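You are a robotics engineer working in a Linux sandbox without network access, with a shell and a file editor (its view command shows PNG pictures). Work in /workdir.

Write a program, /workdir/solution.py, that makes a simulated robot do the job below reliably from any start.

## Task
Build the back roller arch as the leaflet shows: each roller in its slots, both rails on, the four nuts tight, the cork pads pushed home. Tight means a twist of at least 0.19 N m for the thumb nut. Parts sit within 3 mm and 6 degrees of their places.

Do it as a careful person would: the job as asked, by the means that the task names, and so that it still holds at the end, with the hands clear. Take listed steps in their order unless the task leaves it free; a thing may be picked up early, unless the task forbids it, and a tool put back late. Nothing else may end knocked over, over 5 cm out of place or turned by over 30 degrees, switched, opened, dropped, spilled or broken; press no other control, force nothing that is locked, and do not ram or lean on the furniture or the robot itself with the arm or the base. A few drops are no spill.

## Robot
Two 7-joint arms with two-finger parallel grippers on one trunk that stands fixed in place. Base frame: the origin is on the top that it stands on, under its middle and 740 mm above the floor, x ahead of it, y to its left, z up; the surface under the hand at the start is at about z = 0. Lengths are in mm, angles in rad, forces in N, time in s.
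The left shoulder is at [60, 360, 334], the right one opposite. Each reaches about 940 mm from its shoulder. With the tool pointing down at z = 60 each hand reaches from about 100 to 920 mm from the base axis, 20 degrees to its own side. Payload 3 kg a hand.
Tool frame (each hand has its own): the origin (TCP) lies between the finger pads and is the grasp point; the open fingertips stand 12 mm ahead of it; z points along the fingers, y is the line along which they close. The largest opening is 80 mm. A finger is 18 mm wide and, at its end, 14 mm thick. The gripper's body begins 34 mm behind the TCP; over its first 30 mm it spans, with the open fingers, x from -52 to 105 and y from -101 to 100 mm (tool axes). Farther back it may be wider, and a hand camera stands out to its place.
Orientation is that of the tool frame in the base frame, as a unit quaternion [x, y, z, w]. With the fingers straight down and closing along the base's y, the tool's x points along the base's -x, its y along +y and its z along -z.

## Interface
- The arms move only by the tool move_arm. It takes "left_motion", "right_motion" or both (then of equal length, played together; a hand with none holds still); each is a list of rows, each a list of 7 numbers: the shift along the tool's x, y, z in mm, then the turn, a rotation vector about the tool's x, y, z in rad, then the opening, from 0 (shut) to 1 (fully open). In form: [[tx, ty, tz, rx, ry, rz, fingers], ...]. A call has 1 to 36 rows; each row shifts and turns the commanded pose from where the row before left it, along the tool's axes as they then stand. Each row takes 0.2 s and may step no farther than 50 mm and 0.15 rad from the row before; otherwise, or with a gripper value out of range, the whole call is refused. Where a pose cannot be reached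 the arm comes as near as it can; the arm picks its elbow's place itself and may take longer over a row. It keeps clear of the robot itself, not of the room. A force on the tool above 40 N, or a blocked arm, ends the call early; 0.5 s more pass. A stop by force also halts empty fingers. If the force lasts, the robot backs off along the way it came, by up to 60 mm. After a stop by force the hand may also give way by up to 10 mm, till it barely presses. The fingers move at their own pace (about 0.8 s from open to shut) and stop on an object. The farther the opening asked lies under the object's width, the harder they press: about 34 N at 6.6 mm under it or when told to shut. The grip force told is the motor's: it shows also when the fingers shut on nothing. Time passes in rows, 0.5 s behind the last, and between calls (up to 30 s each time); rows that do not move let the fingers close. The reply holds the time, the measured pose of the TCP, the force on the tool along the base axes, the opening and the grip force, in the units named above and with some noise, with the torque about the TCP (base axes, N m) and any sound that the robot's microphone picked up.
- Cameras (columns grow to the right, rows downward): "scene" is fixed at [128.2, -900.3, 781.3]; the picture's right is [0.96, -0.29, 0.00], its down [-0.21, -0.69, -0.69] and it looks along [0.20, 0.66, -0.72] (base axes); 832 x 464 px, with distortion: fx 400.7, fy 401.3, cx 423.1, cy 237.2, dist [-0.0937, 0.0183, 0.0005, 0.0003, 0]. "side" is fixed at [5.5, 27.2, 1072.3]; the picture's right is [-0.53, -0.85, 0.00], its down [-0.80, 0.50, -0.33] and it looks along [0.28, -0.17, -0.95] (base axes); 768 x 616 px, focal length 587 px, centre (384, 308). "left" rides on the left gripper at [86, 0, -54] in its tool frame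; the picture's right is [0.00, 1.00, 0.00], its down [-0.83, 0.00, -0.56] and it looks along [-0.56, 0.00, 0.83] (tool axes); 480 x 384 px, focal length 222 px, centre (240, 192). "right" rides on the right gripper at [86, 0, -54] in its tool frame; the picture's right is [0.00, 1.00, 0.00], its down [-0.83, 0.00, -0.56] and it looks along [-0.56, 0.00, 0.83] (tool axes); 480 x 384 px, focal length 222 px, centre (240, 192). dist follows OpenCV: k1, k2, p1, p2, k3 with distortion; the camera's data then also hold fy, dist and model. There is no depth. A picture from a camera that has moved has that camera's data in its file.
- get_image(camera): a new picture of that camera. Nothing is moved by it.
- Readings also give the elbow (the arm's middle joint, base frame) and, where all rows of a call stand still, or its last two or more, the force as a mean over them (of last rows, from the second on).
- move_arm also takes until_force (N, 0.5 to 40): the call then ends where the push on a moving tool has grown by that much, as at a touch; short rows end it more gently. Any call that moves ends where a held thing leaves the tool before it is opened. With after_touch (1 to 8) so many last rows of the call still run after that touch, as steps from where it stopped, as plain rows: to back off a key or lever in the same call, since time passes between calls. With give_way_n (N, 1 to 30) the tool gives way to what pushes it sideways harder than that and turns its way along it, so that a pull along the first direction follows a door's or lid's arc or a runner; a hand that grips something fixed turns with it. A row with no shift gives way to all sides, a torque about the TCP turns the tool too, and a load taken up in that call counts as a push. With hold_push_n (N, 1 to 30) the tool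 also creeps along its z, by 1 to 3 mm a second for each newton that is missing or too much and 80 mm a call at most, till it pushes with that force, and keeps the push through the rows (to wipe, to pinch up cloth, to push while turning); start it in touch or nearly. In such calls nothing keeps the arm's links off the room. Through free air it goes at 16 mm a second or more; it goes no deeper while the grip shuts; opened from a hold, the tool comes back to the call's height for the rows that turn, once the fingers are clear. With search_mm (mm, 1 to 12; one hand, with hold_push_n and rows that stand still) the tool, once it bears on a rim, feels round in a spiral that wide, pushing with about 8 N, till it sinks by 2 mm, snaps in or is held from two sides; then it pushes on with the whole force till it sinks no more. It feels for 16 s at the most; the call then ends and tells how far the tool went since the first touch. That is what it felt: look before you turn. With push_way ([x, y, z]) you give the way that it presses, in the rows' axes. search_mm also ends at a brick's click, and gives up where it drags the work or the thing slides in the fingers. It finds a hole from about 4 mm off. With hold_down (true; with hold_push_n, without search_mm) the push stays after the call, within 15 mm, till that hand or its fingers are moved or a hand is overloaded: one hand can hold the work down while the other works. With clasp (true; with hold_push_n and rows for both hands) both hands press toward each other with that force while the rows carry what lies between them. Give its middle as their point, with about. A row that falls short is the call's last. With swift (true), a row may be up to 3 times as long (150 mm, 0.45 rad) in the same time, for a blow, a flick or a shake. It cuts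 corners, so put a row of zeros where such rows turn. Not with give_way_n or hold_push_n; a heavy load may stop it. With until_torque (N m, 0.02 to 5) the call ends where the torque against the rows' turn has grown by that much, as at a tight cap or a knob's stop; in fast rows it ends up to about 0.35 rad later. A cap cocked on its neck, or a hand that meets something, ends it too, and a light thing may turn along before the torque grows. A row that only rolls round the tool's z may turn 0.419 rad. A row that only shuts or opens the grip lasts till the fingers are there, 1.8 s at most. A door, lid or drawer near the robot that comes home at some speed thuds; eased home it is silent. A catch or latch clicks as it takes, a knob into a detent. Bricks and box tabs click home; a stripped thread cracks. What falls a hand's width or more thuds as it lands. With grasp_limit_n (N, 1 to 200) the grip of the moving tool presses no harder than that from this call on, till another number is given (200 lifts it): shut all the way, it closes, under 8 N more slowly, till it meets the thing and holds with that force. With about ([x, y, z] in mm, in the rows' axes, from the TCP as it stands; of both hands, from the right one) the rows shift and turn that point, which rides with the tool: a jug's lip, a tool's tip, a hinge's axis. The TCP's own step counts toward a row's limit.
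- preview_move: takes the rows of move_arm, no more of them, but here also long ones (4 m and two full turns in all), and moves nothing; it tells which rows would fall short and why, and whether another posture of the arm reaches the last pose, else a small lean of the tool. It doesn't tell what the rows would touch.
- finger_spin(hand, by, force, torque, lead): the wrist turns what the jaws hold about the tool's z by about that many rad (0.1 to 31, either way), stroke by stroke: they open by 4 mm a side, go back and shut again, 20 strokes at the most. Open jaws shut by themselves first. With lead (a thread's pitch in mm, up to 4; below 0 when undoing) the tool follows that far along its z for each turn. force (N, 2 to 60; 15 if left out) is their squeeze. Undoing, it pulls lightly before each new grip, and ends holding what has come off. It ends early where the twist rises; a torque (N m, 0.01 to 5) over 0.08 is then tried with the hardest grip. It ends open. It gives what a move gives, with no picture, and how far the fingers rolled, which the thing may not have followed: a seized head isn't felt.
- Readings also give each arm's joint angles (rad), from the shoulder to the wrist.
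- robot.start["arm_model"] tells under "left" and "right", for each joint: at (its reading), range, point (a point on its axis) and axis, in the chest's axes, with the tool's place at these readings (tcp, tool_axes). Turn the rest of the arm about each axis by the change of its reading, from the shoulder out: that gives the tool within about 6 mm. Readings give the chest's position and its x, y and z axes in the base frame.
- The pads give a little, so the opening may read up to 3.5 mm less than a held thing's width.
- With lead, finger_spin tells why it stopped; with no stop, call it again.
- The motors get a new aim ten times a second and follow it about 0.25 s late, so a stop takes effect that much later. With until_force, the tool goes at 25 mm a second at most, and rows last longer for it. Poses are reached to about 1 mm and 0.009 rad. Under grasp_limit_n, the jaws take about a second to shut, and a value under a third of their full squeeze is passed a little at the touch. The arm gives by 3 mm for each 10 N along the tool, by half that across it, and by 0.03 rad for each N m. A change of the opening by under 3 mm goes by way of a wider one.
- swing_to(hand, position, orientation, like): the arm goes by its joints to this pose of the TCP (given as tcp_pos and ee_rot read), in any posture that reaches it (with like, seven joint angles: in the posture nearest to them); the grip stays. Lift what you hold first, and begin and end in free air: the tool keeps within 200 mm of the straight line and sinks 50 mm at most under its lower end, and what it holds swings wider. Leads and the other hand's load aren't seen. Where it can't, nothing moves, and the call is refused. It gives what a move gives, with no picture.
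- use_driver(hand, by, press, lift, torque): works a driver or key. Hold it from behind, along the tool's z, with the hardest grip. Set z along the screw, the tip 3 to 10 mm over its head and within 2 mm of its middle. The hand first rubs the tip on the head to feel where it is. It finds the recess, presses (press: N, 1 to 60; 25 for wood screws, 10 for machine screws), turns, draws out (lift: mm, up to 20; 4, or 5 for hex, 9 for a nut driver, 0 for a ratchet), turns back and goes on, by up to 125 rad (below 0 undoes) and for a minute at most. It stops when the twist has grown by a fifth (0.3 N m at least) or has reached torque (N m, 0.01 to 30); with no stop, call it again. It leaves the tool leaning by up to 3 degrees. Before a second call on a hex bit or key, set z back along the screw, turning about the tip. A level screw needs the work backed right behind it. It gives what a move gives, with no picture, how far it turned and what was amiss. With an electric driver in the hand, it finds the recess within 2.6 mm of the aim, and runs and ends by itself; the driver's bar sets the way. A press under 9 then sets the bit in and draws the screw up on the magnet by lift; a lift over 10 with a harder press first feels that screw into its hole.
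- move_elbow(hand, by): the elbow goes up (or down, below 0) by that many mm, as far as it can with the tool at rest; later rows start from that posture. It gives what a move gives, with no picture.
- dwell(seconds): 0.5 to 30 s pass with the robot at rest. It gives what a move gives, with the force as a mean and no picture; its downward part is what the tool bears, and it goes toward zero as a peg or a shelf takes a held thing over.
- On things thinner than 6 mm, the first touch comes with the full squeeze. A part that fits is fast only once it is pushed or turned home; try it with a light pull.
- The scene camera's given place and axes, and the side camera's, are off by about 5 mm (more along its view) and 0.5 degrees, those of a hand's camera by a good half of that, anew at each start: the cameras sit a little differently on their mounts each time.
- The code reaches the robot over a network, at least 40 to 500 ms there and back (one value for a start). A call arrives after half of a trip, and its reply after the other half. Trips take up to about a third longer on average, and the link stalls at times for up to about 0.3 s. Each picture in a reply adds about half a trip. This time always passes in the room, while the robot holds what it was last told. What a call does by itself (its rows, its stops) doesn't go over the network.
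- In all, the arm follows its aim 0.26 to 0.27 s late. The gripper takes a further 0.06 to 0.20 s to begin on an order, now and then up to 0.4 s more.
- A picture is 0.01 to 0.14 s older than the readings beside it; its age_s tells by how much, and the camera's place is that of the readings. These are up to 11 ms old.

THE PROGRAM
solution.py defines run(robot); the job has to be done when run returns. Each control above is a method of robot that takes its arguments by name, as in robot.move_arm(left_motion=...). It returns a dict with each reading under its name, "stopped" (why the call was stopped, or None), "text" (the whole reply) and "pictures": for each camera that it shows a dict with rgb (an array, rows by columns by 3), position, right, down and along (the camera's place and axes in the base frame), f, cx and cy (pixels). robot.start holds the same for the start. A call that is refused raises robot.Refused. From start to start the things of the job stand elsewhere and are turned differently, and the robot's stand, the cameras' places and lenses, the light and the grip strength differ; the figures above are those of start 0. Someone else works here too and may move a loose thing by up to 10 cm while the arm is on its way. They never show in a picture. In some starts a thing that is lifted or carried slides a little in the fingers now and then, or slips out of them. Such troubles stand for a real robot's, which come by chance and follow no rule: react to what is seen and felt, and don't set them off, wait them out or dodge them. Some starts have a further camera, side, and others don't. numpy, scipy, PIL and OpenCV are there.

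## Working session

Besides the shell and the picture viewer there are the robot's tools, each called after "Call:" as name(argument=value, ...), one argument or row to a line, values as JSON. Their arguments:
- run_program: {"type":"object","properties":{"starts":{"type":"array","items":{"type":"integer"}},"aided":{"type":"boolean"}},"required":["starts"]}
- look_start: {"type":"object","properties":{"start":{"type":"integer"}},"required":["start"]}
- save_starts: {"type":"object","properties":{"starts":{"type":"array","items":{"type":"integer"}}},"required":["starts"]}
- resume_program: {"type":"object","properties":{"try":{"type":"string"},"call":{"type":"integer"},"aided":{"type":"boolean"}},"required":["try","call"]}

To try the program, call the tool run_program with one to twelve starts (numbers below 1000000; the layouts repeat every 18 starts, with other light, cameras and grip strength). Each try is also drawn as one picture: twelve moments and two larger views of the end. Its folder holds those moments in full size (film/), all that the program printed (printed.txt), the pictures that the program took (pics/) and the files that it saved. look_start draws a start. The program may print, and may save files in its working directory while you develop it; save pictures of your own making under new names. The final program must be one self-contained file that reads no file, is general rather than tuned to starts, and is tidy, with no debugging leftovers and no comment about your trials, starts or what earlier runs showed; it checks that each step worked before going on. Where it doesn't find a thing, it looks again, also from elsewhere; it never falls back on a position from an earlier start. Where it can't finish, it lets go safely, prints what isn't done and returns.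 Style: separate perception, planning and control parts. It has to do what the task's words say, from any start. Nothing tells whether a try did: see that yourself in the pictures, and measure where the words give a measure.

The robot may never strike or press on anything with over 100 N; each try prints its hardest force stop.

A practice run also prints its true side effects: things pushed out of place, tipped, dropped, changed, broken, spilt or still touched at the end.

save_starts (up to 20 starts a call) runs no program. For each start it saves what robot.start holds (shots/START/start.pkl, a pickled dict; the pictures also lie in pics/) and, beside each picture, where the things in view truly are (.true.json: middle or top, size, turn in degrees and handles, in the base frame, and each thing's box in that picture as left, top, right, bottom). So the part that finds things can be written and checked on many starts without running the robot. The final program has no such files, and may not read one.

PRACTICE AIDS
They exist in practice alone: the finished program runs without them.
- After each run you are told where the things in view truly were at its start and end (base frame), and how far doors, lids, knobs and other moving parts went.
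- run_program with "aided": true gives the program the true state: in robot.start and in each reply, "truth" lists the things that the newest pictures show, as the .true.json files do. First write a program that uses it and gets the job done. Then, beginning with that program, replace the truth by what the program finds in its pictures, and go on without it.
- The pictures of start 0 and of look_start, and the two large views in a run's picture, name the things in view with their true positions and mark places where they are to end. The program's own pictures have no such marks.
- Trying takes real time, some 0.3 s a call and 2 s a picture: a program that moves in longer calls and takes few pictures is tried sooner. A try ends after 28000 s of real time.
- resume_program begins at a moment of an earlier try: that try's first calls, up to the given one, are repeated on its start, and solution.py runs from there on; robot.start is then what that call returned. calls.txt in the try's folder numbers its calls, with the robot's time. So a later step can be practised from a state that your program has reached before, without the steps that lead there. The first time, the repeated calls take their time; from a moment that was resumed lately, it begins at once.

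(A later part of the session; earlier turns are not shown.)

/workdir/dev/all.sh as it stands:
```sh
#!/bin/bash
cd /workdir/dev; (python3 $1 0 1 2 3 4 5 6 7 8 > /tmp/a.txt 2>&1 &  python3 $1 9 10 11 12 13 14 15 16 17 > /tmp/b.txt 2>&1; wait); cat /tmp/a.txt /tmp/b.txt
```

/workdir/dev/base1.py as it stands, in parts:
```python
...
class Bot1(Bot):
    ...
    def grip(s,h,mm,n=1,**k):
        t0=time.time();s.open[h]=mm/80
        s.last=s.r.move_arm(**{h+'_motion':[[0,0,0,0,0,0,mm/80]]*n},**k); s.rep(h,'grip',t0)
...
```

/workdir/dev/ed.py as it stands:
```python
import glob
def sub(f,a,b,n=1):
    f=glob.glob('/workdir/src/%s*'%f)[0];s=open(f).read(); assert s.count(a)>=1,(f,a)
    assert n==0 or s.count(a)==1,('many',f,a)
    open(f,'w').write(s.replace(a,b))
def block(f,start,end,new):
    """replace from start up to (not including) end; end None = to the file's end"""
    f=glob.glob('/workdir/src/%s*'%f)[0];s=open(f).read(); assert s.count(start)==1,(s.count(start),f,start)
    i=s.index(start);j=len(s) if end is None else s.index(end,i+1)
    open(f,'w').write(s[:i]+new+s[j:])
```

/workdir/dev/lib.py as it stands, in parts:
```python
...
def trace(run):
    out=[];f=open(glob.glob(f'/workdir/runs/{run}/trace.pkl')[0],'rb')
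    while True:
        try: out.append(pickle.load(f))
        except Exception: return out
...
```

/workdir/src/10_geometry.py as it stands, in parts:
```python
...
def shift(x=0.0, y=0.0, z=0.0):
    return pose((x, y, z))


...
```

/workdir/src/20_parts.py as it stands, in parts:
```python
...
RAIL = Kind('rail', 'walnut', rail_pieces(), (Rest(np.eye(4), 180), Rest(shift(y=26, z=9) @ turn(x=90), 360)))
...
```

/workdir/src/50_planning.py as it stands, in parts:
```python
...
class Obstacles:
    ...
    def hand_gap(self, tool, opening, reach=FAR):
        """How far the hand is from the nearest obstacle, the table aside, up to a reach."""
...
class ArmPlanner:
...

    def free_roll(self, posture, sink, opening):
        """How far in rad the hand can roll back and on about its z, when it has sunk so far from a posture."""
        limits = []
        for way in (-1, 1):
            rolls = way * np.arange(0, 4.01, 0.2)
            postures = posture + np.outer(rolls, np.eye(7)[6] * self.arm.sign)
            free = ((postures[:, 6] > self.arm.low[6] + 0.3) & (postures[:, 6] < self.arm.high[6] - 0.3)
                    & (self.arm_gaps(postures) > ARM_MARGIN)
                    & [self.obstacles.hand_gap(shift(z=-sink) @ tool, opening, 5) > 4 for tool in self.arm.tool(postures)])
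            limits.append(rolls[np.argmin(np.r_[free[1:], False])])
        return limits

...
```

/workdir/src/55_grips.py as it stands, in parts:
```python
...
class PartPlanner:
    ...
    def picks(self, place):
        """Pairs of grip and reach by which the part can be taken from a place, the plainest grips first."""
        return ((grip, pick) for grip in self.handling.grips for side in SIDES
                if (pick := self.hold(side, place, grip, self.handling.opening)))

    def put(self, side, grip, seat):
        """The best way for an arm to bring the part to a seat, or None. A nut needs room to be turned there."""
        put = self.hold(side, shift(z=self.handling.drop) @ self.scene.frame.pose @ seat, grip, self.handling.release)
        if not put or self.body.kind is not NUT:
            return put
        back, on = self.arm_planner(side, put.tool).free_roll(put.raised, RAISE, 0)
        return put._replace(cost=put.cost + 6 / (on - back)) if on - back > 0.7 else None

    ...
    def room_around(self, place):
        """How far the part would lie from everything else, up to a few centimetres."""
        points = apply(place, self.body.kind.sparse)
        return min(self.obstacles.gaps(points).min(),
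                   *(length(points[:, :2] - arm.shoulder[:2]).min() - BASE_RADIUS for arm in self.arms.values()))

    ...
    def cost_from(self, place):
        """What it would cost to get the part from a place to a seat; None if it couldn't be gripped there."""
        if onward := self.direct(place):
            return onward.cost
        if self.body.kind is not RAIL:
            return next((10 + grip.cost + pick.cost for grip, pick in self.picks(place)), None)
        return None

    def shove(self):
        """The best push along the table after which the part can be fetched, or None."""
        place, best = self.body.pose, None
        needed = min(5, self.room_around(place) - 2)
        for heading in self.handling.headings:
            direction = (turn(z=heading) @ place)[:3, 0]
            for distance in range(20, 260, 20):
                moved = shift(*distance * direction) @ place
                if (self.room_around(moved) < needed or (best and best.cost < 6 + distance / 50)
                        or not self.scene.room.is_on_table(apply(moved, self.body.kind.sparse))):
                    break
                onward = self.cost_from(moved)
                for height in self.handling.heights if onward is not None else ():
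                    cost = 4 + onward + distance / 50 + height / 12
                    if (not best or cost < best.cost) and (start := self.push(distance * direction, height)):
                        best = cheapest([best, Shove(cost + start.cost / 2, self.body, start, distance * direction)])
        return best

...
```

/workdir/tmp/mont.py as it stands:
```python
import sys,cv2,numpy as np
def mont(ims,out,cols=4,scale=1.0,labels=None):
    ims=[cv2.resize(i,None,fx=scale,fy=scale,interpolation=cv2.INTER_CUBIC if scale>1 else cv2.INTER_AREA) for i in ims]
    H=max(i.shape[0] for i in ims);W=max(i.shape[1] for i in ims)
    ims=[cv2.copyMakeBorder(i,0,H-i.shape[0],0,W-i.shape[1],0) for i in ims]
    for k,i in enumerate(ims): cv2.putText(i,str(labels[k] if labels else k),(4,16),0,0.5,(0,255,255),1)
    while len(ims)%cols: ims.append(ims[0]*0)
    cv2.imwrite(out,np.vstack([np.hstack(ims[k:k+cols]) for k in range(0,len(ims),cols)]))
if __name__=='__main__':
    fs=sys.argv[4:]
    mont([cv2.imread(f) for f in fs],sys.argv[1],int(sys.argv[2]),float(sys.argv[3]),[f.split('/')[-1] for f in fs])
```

```bash
kill -- -$(cat /tmp/bash_jobs.1000/574be82177b2/pid); cd /workdir/dev; python3 - <<'E'
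from ed import *
sub('55',"free_roll(put.raised, RAISE, 0)","free_roll(put.raised, RAISE)")
sub('50',"def free_roll(self, posture, sink, opening):","def free_roll(self, posture, sink):")
sub('50',"hand_gap(shift(z=-sink) @ tool, opening, 5)","hand_gap(shift(z=-sink) @ tool, 20, 5)")
sub('55','''        needed = min(5, self.room_around(place) - 2)
''','''        needed, as_it_lies = min(5, self.room_around(place) - 2), self.cost_from(place)
''')
sub('55','''to a seat; None if it couldn't be gripped there."""''','''to a seat, if need be by way of another place."""''')
sub('55','''        if self.body.kind is not RAIL:
            return next((10 + grip.cost + pick.cost for grip, pick in self.picks(place)), None)
        return None
''','''        picks = () if self.body.kind is RAIL else self.picks(place)
        return next((10 + grip.cost + pick.cost for grip, pick in picks), np.inf)
''')
sub('55',"if onward is not None else ():","if onward < as_it_lies - 3 else ():")
E
time timeout 560 ./all.sh t13.py
```

```text
0 |rid r0 r2 r5 |bal l4 r5 |smo r5 shovel40:15(3s) l7 |rai l6/r0(2s) shover120:17(3s) l8/r11 |thu r1 r2 r2 r5 |cor l4 l4 19s
1 |rid r0 r2 r4 |bal r3 r5 |smo r5 l5 |rai l9/r21(3s) shover80:16(4s) l7/r6 |thu r1(2s) r2 r2 asidelthu[  90 -210]:12(2s) l3 |cor l2 shover60:10 l2 21s
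2 |rid r0 l0 |bal l2 r3 |smo r5 r11 |rai l4/r0(2s) r10/r21 |thu r1(2s) r2 r2 l2 |cor asidelcor[600 360]:11 l2 asidelcor[ 450 -270]:12 r3 12s
3 |rid r0 r1 r6 |bal l3 r8 |smo l5 r7 |rai l6/r6(2s) l12/r0 |thu r1(2s) r2 r2 asiderthu[360 210]:10 l3 |cor l2 NONE[452  48](3s) 19s
4 |rid r1 l2 r3 |bal l3 l4 |smo r5 r6 |rai r6/r6(2s) shover80:17(9s) l8/r11 |thu r1 r1 r2 asidelthu[  90 -210]:11 l3 |cor l2 l3 22s
5 |rid r0 r3 r4 |bal r5 shover40:10 r3 |smo r5 r6 |rai l6/r6(2s) asiderthu[ 570 -720]:24(13s) asiderthu[ 630 -630]:24(13s) shover220:18(6s) r6/r0 |thu r1 r1 r2 r6 |cor l2 asidelcor[480 150]:12 l3 46s
6 |rid r1 l1 r4 |bal l5(2s) r7 |smo r5 r6 |rai l10/r11(4s) shover100:15(3s) r7/r0 |thu r1(2s) r2 r2 asiderthu[ 300 -810]:16(21s) r5 |cor r2 r5 40s
7 |rid r0 l2 r6 |bal l3 l4 |smo r5 r6 |rai l6/r6(3s) shover120:20(13s) l10/r16 |thu r1(3s) r2 l2 r6 |cor r2 asidercor[450 150]:8 l3 31s
8 |rid r0 l2 r4 |bal l5(2s) r5 |smo l5 r6 |rai l7/r6(4s) asidercor[ 90 150]:25(22s) shover200:19(13s) l6/r0 |thu r1(2s) r2 r2 asiderthu[420  90]:12 l2 |cor r3 l5 52s
9 |rid r0 r1 r4 |bal l5 r5 |smo l5 r6 |rai l6/r0(2s) shover120:17(5s) l7/r6 |thu r1 r2 r3 asiderthu[420  90]:10 l2 |cor l2 asidelcor[510 120]:9 l2 19s
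10 |rid r0 r1 r4 |bal r4 shovel40:10 l3 |smo r5 l5 |rai l10/r21(3s) shovel80:16(6s) l8/r11 |thu r1(2s) r2 asiderthu[150  60]:10 l2 asiderthu[510 180]:14 l2 |cor asidelcor[570 150]:10 l2 asidercor[480 120]:14 l3 25s
11 |rid r1 r2 l2 |bal r3 r4 |smo r5 r5 |rai shover80:16(23s) l6/r0(2s) shover120:21(5s) r11/r11 |thu r2(3s) r2 asiderthu[570   0]:10 l2 asiderthu[ 420 -660]:13 r6 |cor r2 asidelcor[510 -30]:10 r2 42s
12 |rid r1 r4 shovel80:15 r8 |bal l4 l4 |smo r5 r6 |rai l7/r6(3s) shover120:17(6s) l8/r11 |thu r1 r1 r2 r5 |cor l2 l3 19s
13 |rid r0 r1 l2 |bal l3 l5 |smo l5 r7 |rai l10/r16(3s) shover20:14(4s) l7/r6 |thu r1 r2 r2 l3 |cor shovel40:9 l2 shovel20:8 l2 18s
14 |rid r1 r1 r5 |bal l3 l6 |smo r6 l7 |rai r6/r0 l6/r0 |thu r1(3s) r2 r2 r5 |cor l2 l2 13s
15 |rid r1 l1 r3 |bal r4 r5 |smo r5 r5 |rai l10/r16(4s) shover140:17(6s) r7/r11 |thu r1 r2 r2 r5 |cor l2 shovel60:9 r3 19s
16 |rid l1 r1 r5 |bal l4 l6 |smo l5 r6 |rai r6/r0 l7/r6 |thu r1(2s) r2 r2 asiderthu[360 240]:11 l2 |cor r2 asidelcor[420 120]:12 l3 14s
17 |rid r0 r3 r5 |bal l3 r7 |smo l5 r6 |rai l6/r6(3s) shover60:17(3s) l8/r6 |thu r1(3s) r2 r3 r5 |cor l2 l2 21s
real	4m22.402s
user	7m24.875s
sys	0m0.286s
```

```bash
cd /workdir; ls runs | tr '\n' ' '; grep -l "until_torque" runs/*/calls.txt | head; python3 - <<'E'
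import sys;sys.path.insert(0,'dev')
from lib import *
T=trace('014*')
for n,k,r in T[-12:]:
    if isinstance(r,dict) and 'text' in r and n!='get_image': print(n,list(r.keys()),r['text'][-400:],r['stopped']);break
E
```

```text
002_start0 003_start0 004_start0 005_start0 006_start0 007_start0 008_start0 009_start1 009_start11 010_start18 010_start20 010_start21 010_start22 010_start23 010_start24 010_start25 010_start26 011_start27 011_start28 011_start30 011_start31 011_start32 011_start33 011_start34 011_start35 012_start0 013_start0 014_start0 014_start18 move_arm ['stopped', 'text', 't', 'left_tcp_pos', 'left_ee_rot', 'left_force', 'left_wrist_torque', 'left_finger_gap', 'left_gripper_force', 'left_joint angles', 'left_elbow', 'right_tcp_pos', 'right_ee_rot', 'right_force', 'right_wrist_torque', 'right_finger_gap', 'right_gripper_force', 'right_joint angles', 'right_elbow', "right joints allow a turn about the tool's z of", 'chest position', 'chest axes', 'stops so far', 'truth', 'pictures'] 
right_wrist_torque: [-0.02, 0.01, 0.01]
right_finger_gap: 0.0
right_gripper_force: 33.8
right_joint angles: [0.218, -0.04, 0.03, 2.456, 0.079, 0.979, 0.195]
right_elbow: [126.8, -343.0, 653.1]
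right joints allow a turn about the tool's z of: [1.745, -3.84]
chest position: [0.1, -0.1, 334.0]
chest axes: [[1.0, -0.0001, 0.0], [0.0001, 1.0, 0.0], [0.0, 0.0, 1.0]]
stops so far: 1, the hardest at 40 N None
```

```bash
cd /workdir; grep -c . runs/00[5-8]*/printed.txt runs/01[2-4]*/log.txt; grep -il "nut" runs/*/printed.txt runs/*/log.txt | head -20; grep -i -A28 "nut" runs/012_start0/log.txt | cut -c1-170 | head -70
```

```text
runs/005_start0/printed.txt:0
runs/006_start0/printed.txt:0
runs/007_start0/printed.txt:0
runs/008_start0/printed.txt:0
runs/012_start0/log.txt:15
runs/013_start0/log.txt:25
runs/014_start0/log.txt:51
runs/014_start18/log.txt:52
runs/006_start0/log.txt
runs/007_start0/log.txt
runs/008_start0/log.txt
```

```bash
cd /workdir; grep -v '^\[' runs/007_start0/log.txt | cut -c1-150 | tail -62 | head -48
```

```text
go r t 232.5 [277.2  -5.8 150. ] err [ 0.4  0.1 -2.6] [ 3. -1. -0.] F [-0.6, 0.1, -0.8] M [0.02, -0.03, 0.0] gap 25.3 0.7 
swing r t 235.7 [ 380. -560.  250.] err [ 0.1 -0.9 -0.2] [1. 4. 0.] F [0.0, 0.6, -0.9] M [0.01, 0.02, 0.05] gap 25.3 2.0 
    want [-0.501 -0.406 -0.06   2.721 -0.032  0.825 -1.058] dq [ 0.021  0.005 -0.022 -0.004 -0.015  0.004  0.011] travel 1.53
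swing l t 238.4 [ 420.  -179.7  200. ] err [-0.1 -0.6 -0.8] [-1.  1.  1.] F [0.1, -0.2, -0.7] M [0.0, -0.01, -0.02] gap 20.0 1.3 
    want [ 0.927  0.404  0.092  1.902 -0.316  0.749 -0.338] dq [ 0.005  0.001 -0.005 -0.     0.004 -0.002 -0.001] travel 1.04
grip l t 239.3 [ 420.  -179.7  200. ] err [-0.2  0.   0.2] [-1.  1.  1.] F [0.7, 0.4, 0.3] M [0.01, -0.02, -0.02] gap 29.7 0.4 
go l t 240.5 [ 456.5 -179.7   89. ] err [-1.7 -0.2 -0.5] [-0.  3.  1.] F [0.2, 0.1, 0.8] M [0.01, 0.01, 0.03] gap 29.7 0.6 
go l t 241.6 [ 465.  -179.7   48.5] err [-4.9 -1.8 20.5] [-0.  3.  1.] F [1.2, -0.3, 1.3] M [-0.02, 0.07, -0.03] gap 29.6 0.6 STOP
   SAY ['stopped in row 2 (left hand): the force on the tool passed its limit at 40 N (the readings are from after the stop); the commanded pose is no
go l t 242.8 [ 465.  -179.7   48.5] err [ 2.5 -0.2  3.9] [-3.  8.  5.] F [7.5, 0.5, 5.8] M [0.05, 0.53, 0.05] gap 28.5 0.9 
go l t 244.0 [ 462.4 -179.5   44.6] err [ 4.9 -0.5  7.5] [-9. 14.  6.] F [9.5, -0.2, 10.5] M [-0.02, 0.78, 0.06] gap 28.5 1.1 
grip l t 245.1 [ 465.  -179.7   48.5] err [-2.2 -1.   3.1] [-4. 12. -3.] F [-0.6, 3.8, 12.0] M [-0.09, 0.53, -0.07] gap 17.5 0.8 
go l t 246.4 [ 455.  -179.7  150. ] err [-1.8 -0.1 -6. ] [ 3. -0. -0.] F [0.5, 0.5, -0.9] M [0.01, 0.01, 0.0] gap 17.5 1.1 
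go l t 247.3 [ 414.1 -167.8  150. ] err [-1.5 -0.1 -5.3] [-1.  1. -1.] F [0.6, 0.4, -0.3] M [0.01, 0.05, 0.0] gap 17.5 0.6 
go l t 248.5 [ 414.1 -167.8  106. ] err [-2.  -0.2 -4.9] [-1.  4. -1.] F [-0.9, 0.1, 0.2] M [-0.01, -0.02, 0.01] gap 17.5 0.7 
go l t 249.7 [ 416.  -167.6  110.9] err [-2.4 -0.8 -5. ] [-1.  4. -1.] F [0.4, 0.0, -0.5] M [0.01, 0.0, 0.02] gap 17.5 0.7 
go l t 250.8 [ 416.5 -167.   111. ] err [-1.7 -0.7 -4.3] [-1.  4. -1.] F [-0.3, -0.5, 1.0] M [-0.04, -0.01, 0.01] gap 17.5 0.6 
still l t 257.5 [ 414.1 -167.8  106. ] err [0.7 0.1 0.7] [-1.  4. -1.] F [0.2, -0.4, -0.1] M [-0.01, 0.02, 0.01] gap 17.5 3.3 
go l t 258.6 [ 414.1 -167.8  170. ] err [1.2 1.1 0.9] [ 0.  3. -1.] F [0.0, 0.0, -0.4] M [-0.03, 0.0, -0.02] gap 17.5 0.7 
swing l t 261.0 [350. 200. 250.] err [-0.3  0.3  0.5] [ 1.  2. -2.] F [1.0, -0.8, -0.3] M [-0.02, -0.01, -0.01] gap 17.5 1.7 
    want [ 0.462 -0.574  0.046  2.852  0.033  0.863 -0.568] dq [ 0.001 -0.    -0.001 -0.002  0.     0.004 -0.001] travel 0.99
=====nut
swing r t 263.5 [ 419.  -333.7  130. ] err [ 0.   0.  -0.2] [0. 0. 2.] F [-1.4, -0.2, 0.0] M [-0.03, -0.01, -0.03] gap 25.3 1.7 
    want [ 0.07  -0.117  0.004  2.854  0.001  0.405  0.072] dq [-0.002  0.     0.001 -0.     0.001 -0.002 -0.002] travel 1.12
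swing r t 264.7 [ 419.  -333.7   68. ] err [ 0.2 -0.2  0.2] [0. 0. 2.] F [0.5, 0.2, -0.9] M [-0.02, -0.02, 0.03] gap 25.3 1.1 
    want [ 0.075  0.123 -0.002  2.835  0.001  0.184  0.072] dq [-0.01  -0.001  0.007 -0.001 -0.006 -0.001  0.001] travel 0.24
go r t 267.4 [ 419.  -333.7   45. ] err [ 0.1  0.3 15.4] [0. 0. 2.] F [-0.5, -0.2, 0.0] M [0.02, 0.02, 0.05] gap 25.2 1.6 STOP
   SAY ["stopped in row 10 (right hand): the force on the tool changed by as much as was asked; the commanded pose now lies on the row's line, as far 
still r t 268.4 [ 419.1 -333.4   60.4] err [-0.7  0.2 -0.2] [0. 0. 0.] F [-0.8, -0.6, -0.4] M [0.01, -0.01, 0.04] gap 25.2 0.6 
go r t 270.3 [ 419.1 -333.4   60.4] err [-1.  -0.2 -5.1] [0. 0. 0.] F [-2.2, -0.1, 5.7] M [0.04, 0.05, 0.03] gap 25.2 2.4 
spin r t 298.4 [ 419.1 -333.4   60.4] err [-2.8 -0.2 -6.3] [2. 2. 2.] F [1.0, 0.4, 0.0] M [0.0, 0.03, -0.01] gap 40.1 18.9 
   SAY ['fingers rolled: 6.283', 'strokes: 4']
spin r t 327.3 [ 419.1 -333.4   60.4] err [-2.5 -0.3 -8.2] [ 4. -2.  0.] F [-0.3, -0.3, 0.6] M [0.02, 0.0, 0.01] gap 40.3 18.6 
   SAY ['fingers rolled: 6.283', 'strokes: 4']
spin r t 356.5 [ 419.1 -333.4   60.4] err [-3.1 -0.2 -9.7] [10. -4. -2.] F [0.4, 1.0, 0.4] M [0.0, -0.01, 0.04] gap 39.4 18.8 
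   SAY ['fingers rolled: 6.283', 'strokes: 4']
spin r t 386.3 [ 419.1 -333.4   60.4] err [ -3.9  -0.7 -10.4] [14. -8. -2.] F [-0.6, -0.6, 0.2] M [0.0, -0.03, 0.03] gap 40.4 20.6 
   SAY ['fingers rolled: 6.283', 'strokes: 4']
spin r t 414.9 [ 419.1 -333.4   60.4] err [ -3.9  -1.  -10.6] [ 20. -12.  -2.] F [0.5, -0.3, 0.5] M [0.0, -0.01, 0.01] gap 40.3 20.4 
   SAY ['fingers rolled: 6.283', 'strokes: 4']
```

```bash
cd /workdir; grep -v '^\[' runs/008_start0/log.txt | grep -v want| cut -c1-135 | grep -i -A46 "=nut" | head -60;  grep -h "SAY" runs/00[678]_start0/log.txt | sed 's/[0-9.]\+/N/g' | sort | uniq -c | sort -rn | cut -c1-420 | head
```

```text
     77    SAY ['stops so far: N, the hardest at N N']
      5    SAY ['stopped in row N (left hand): the force on the tool passed its limit at N N (the readings are from after the stop); the commanded pose is now the measured one']
      5    SAY ['fingers rolled: N', 'strokes: N']
      2    SAY ['stops so far: N, the hardest at N N', "stopped in row N (right hand): the force on the tool changed by as much as was asked; the commanded pose now lies on the row's line, as far along as the tool got"]
      2    SAY ['stops so far: N, the hardest at N N', "stopped in row N (left hand): the force on the tool changed by as much as was asked; the commanded pose now lies on the row's line, as far along as the tool got"]
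      2    SAY ["stopped in row N (right hand): the force on the tool changed by as much as was asked; the commanded pose now lies on the row's line, as far along as the tool got"]
      1    SAY ['stops so far: N, the hardest at N N', 'stopped in row N (left hand): the force on the tool passed its limit at N N (the readings are from after the stop); the commanded pose is now the measured one']
      1    SAY ['stopped in row N (right hand): the torque grew by the amount asked; the commanded pose is now the measured one']
      1    SAY ["stopped in row N (left hand): the force on the tool changed by as much as was asked; the commanded pose now lies on the row's line, as far along as the tool got"]
```

```bash
cd /workdir; n=$(grep -n "torque grew" runs/008_start0/log.txt | head -1 | cut -d: -f1); sed -n "1,$((n+30))p" runs/008_start0/log.txt | grep -v -e '^\[' -e want -e 'stops so far.*N.\]$' | cut -c1-130 | tail -52
```

```text
swing r t 269.0 [ 419.  -333.7  130. ] err [ 0.1 -0.3 -0.3] [4. 0. 4.] F [-0.5, -0.7, -0.3] M [-0.02, -0.01, -0.01] gap 25.3 1.2 
swing r t 273.3 [ 419.  -333.7  130. ] err [-0.1 -0.3 -0.3] [ 4. -1. -0.] F [0.9, -0.2, -1.0] M [0.03, 0.0, -0.03] gap 25.2 2.1 
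swing r t 274.5 [ 419.  -333.7   68. ] err [0.  0.3 0.2] [ 4. -1. -0.] F [-0.3, -0.2, 0.0] M [0.01, 0.01, -0.06] gap 25.2 1.0 
go r t 276.6 [ 419.  -333.7   45. ] err [ 0.2 -0.1 17.4] [ 4. -1. -2.] F [-0.1, -0.6, 0.9] M [0.0, 0.03, 0.03] gap 25.2 1.0 STOP
   SAY ["stopped in row 8 (right hand): the force on the tool changed by as much as was asked; the commanded pose now lies on the 
go r t 278.4 [ 419.2 -333.8   62.4] err [0.2 0.  0. ] [0. 0. 0.] F [-2.3, -0.2, 6.2] M [0.02, 0.09, -0.02] gap 25.2 1.1 
{'stopped': None, 'text': 'every row is in reach', 'every row is in reach': '', 'truth': [{'name': 'arch frame', 'centre': [347.0,
turn r t 281.1 [ 419.4 -333.8   62.4] err [-1.1  0.  -3.1] [  -2.    1. 2296.] F [-1.2, -2.2, -0.9] M [-0.01, 0.01, -0.01] gap 25.
back r t 285.1 [ 419.4 -333.8   62.4] err [ 0.2  0.2 -3.6] [-6. -0. -2.] F [-0.9, -1.8, 0.9] M [0.01, 0.01, 0.03] gap 24.8 3.8 
turn r t 287.6 [ 419.4 -333.8   62.4] err [-0.1  1.  -4.2] [  -6.   -3. 2278.] F [0.7, 2.3, -0.4] M [0.07, -0.01, -0.04] gap 24.8 
back r t 291.6 [ 419.4 -333.8   62.4] err [-0.2  0.6 -3.6] [-7. -2.  6.] F [-0.2, -0.4, 0.1] M [0.02, 0.0, 0.02] gap 24.7 4.0 
turn r t 294.2 [ 419.4 -333.8   62.4] err [ 0.  -0.7 -4.4] [  -4.   -6. 2276.] F [-1.2, -2.9, 5.0] M [-0.02, 0.02, 0.02] gap 24.7 
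back r t 298.6 [ 419.4 -333.8   62.4] err [-0.3  0.5 -5.4] [ 0. -0.  6.] F [0.0, -1.2, 0.2] M [-0.02, 0.02, 0.02] gap 24.6 4.1 
turn r t 301.2 [ 419.4 -333.8   62.4] err [-1.  -1.2 -6. ] [  -2.    1. 2275.] F [-0.5, -5.4, 0.1] M [-0.01, 0.0, -0.04] gap 24.6 
back r t 305.8 [ 419.4 -333.8   62.4] err [-0.6  0.3 -5.9] [-6.  8.  6.] F [-1.9, -1.9, 0.0] M [-0.01, 0.04, 0.0] gap 24.7 3.6 
turn r t 308.4 [ 419.4 -333.8   62.4] err [-0.4 -0.1 -6.5] [  -6.   -3. 2274.] F [-1.6, -0.7, 5.0] M [0.02, 0.02, -0.02] gap 24.6 
back r t 313.2 [ 419.4 -333.8   62.4] err [ 0.   0.2 -7.2] [-7. -2.  2.] F [0.2, -1.1, -0.4] M [0.0, 0.0, -0.01] gap 24.9 4.1 
turn r t 315.8 [ 419.4 -333.8   62.4] err [-0.5  0.8 -7.7] [  -3.   -4. 2281.] F [-2.4, -0.4, 4.9] M [0.0, 0.05, -0.01] gap 24.9 2
back r t 320.6 [ 419.4 -333.8   62.4] err [-0.6  0.7 -8.1] [-5. -3.  6.] F [0.0, -1.1, 1.1] M [-0.02, -0.01, -0.01] gap 25.1 4.3 
turn r t 323.2 [ 419.4 -333.8   62.4] err [-0.3 -0.2 -8.9] [  -4.   -6. 2284.] F [-0.1, 0.1, 0.6] M [0.01, 0.02, 0.02] gap 25.1 2.
back r t 327.6 [ 419.4 -333.8   62.4] err [ 0.   0.1 -9.4] [-6. -0. -0.] F [0.2, -0.6, -0.1] M [0.04, -0.01, -0.03] gap 25.1 4.0 
turn r t 330.3 [ 419.4 -333.8   62.4] err [ -0.2  -0.1 -10.1] [  -6.   -6. 2281.] F [-1.2, 1.5, 0.5] M [-0.03, 0.0, 0.0] gap 25.1 
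back r t 334.3 [ 419.4 -333.8   62.4] err [ -0.1  -0.5 -10.2] [-5.  5.  4.] F [0.1, 0.8, -0.9] M [0.05, -0.01, -0.01] gap 25.2 4.0
turn r t 336.9 [ 419.4 -333.8   62.4] err [  0.   -0.1 -10.8] [  -6.   -6. 2276.] F [-1.4, -2.9, -0.1] M [-0.01, 0.06, -0.01] gap 
back r t 341.2 [ 419.4 -333.8   62.4] err [ -0.9  -0.1 -11.1] [-3.  3.  0.] F [-1.5, -2.2, 0.7] M [-0.03, -0.02, -0.01] gap 25.1 3
turn r t 343.8 [ 419.4 -333.8   62.4] err [ -0.4  -0.8 -11.7] [  -5.   -1. 2276.] F [-0.1, -3.6, 0.3] M [0.05, 0.0, -0.01] gap 25.
back r t 347.8 [ 419.4 -333.8   62.4] err [ -0.6  -0.3 -11.8] [-6. -0. -0.] F [1.4, 1.1, -0.6] M [-0.02, 0.02, 0.04] gap 24.8 3.8 
turn r t 349.4 [ 419.4 -333.8   62.4] err [ -0.9  -0.7 -12.2] [   -5.     4. -1454.] F [0.6, -2.4, -0.4] M [-0.05, -0.05, -0.03] g
   SAY ['stopped in row 5 (right hand): the torque grew by the amount asked; the commanded pose is now the measured one']
still r t 350.6 [ 419.4 -333.8   62.4] err [ -0.8  -0.8 -12.2] [   -5.     4. -1451.] F [-0.2, -0.7, 0.0] M [0.02, -0.02, -0.2] ga
TRUE [(' nut', [419.0, -334.0, 44.0], 100.0, 0)]
tight r t 352.3 [ 419.4 -333.8   62.4] err [ -0.3  -0.3 -12.2] [   -5.     2. -1552.] F [-0.2, -0.7, -0.5] M [-0.03, -0.01, 0.26] 
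tight r t 353.9 [ 419.4 -333.8   62.4] err [ -0.5  -0.7 -12.1] [   -4.     5. -1673.] F [0.4, 0.3, -0.7] M [0.01, 0.01, 0.25] gap 
tight r t 355.4 [ 419.4 -333.8   62.4] err [ -0.5  -0.6 -12.1] [   -2.     4. -1797.] F [0.2, -0.1, -0.7] M [0.01, 0.01, 0.2] gap 
tight r t 357.0 [ 419.4 -333.8   62.4] err [  0.2  -0.1 -12.2] [   -1.     7. -1918.] F [-0.5, 2.3, 0.3] M [-0.01, 0.03, 0.15] gap
tight r t 358.6 [ 419.4 -333.8   62.4] err [ -0.5  -0.3 -12.1] [   -1.     5. -2034.] F [-0.3, -0.7, -0.2] M [0.0, -0.06, 0.21] ga
tight r t 360.2 [ 419.4 -333.8   62.4] err [ -0.5  -0.4 -12.1] [    1.     4. -2160.] F [-0.6, 0.1, -0.8] M [0.0, 0.0, 0.16] gap 2
grip r t 361.2 [ 419.4 -333.8   62.4] err [ -0.5  -0.6 -12.1] [    1.     4. -2160.] F [-0.7, -0.9, 0.1] M [0.02, -0.02, 0.04] gap
go r t 362.6 [ 419.  -333.7  150. ] err [ 0.7 -1.1  0.4] [0. 0. 0.] F [0.4, 0.2, 0.2] M [0.0, 0.02, -0.03] gap 39.7 0.6 
TRUE [('rame', [348.0, -170.0, 37.0], -88.0, 0), (' nut', [418.0, -334.0, 44.0], 97.0, 0)]
swing r t 365.6 [ 282.1 -171.7  150. ] err [-0.   0.4  0.5] [-1. -1.  4.] F [0.9, -0.3, 0.2] M [-0.01, 0.02, -0.02] gap 39.7 0.8 
grip r t 366.6 [ 282.1 -171.7  150. ] err [0.1 0.4 0.5] [-0.  3.  1.] F [-0.6, 0.2, 0.0] M [0.03, -0.01, 0.03] gap 25.9 0.3 
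swing r t 368.0 [ 282.1 -171.7   84.5] err [ 0.2  0.5 -0.3] [ 1. -4.  1.] F [0.1, 0.2, -0.2] M [0.01, 0.0, 0.06] gap 25.9 0.7 
grip r t 369.2 [ 282.1 -171.7   84.5] err [-0.1  0.4 -0.3] [ 1. -1.  1.] F [-1.9, 0.8, -0.5] M [-0.13, 0.03, -0.08] gap 18.0 0.8 
go r t 371.9 [ 282.1 -171.7  130. ] err [ 0.3 -0.8  0.2] [ 1. -1.  4.] F [-0.5, 0.0, -0.4] M [-0.01, 0.02, 0.01] gap 17.6 2.0 
TRUE [('rail', [280.0, -173.0, 102.0], -88.0, 7)]
swing r t 374.4 [ 282.1 -171.7  230. ] err [-0.1 -0.4  0.1] [-1.  2.  0.] F [-0.2, -0.5, -0.8] M [-0.01, 0.0, 0.04] gap 17.6 1.4 
still r t 380.9 [ 282.1 -171.7  230. ] err [-0.1 -0.4  0. ] [-1.  2.  3.] F [0.4, 0.0, 0.2] M [0.03, -0.01, 0.02] gap 17.6 2.6 
swing r t 383.3 [ 282.1 -171.7  130. ] err [-0.3 -0.1 -0.2] [-3. -0.  1.] F [0.3, 0.3, -0.6] M [0.03, -0.01, 0.02] gap 17.5 1.2 
TRUE [('rail', [279.0, -173.0, 101.0], -88.0, 7)]
swing r t 385.6 [ 380. -450.  300.] err [-0.1 -0.8 -0.1] [0. 0. 1.] F [-0.2, -0.7, -0.3] M [0.01, -0.01, -0.01] gap 17.5 1.2 
swing l t 387.9 [ 282.1 -171.7  150. ] err [ 0.1 -0.2 -0.2] [ 3.  0. -4.] F [0.3, 0.5, -0.5] M [-0.07, 0.05, 0.01] gap 25.3 1.2 
```

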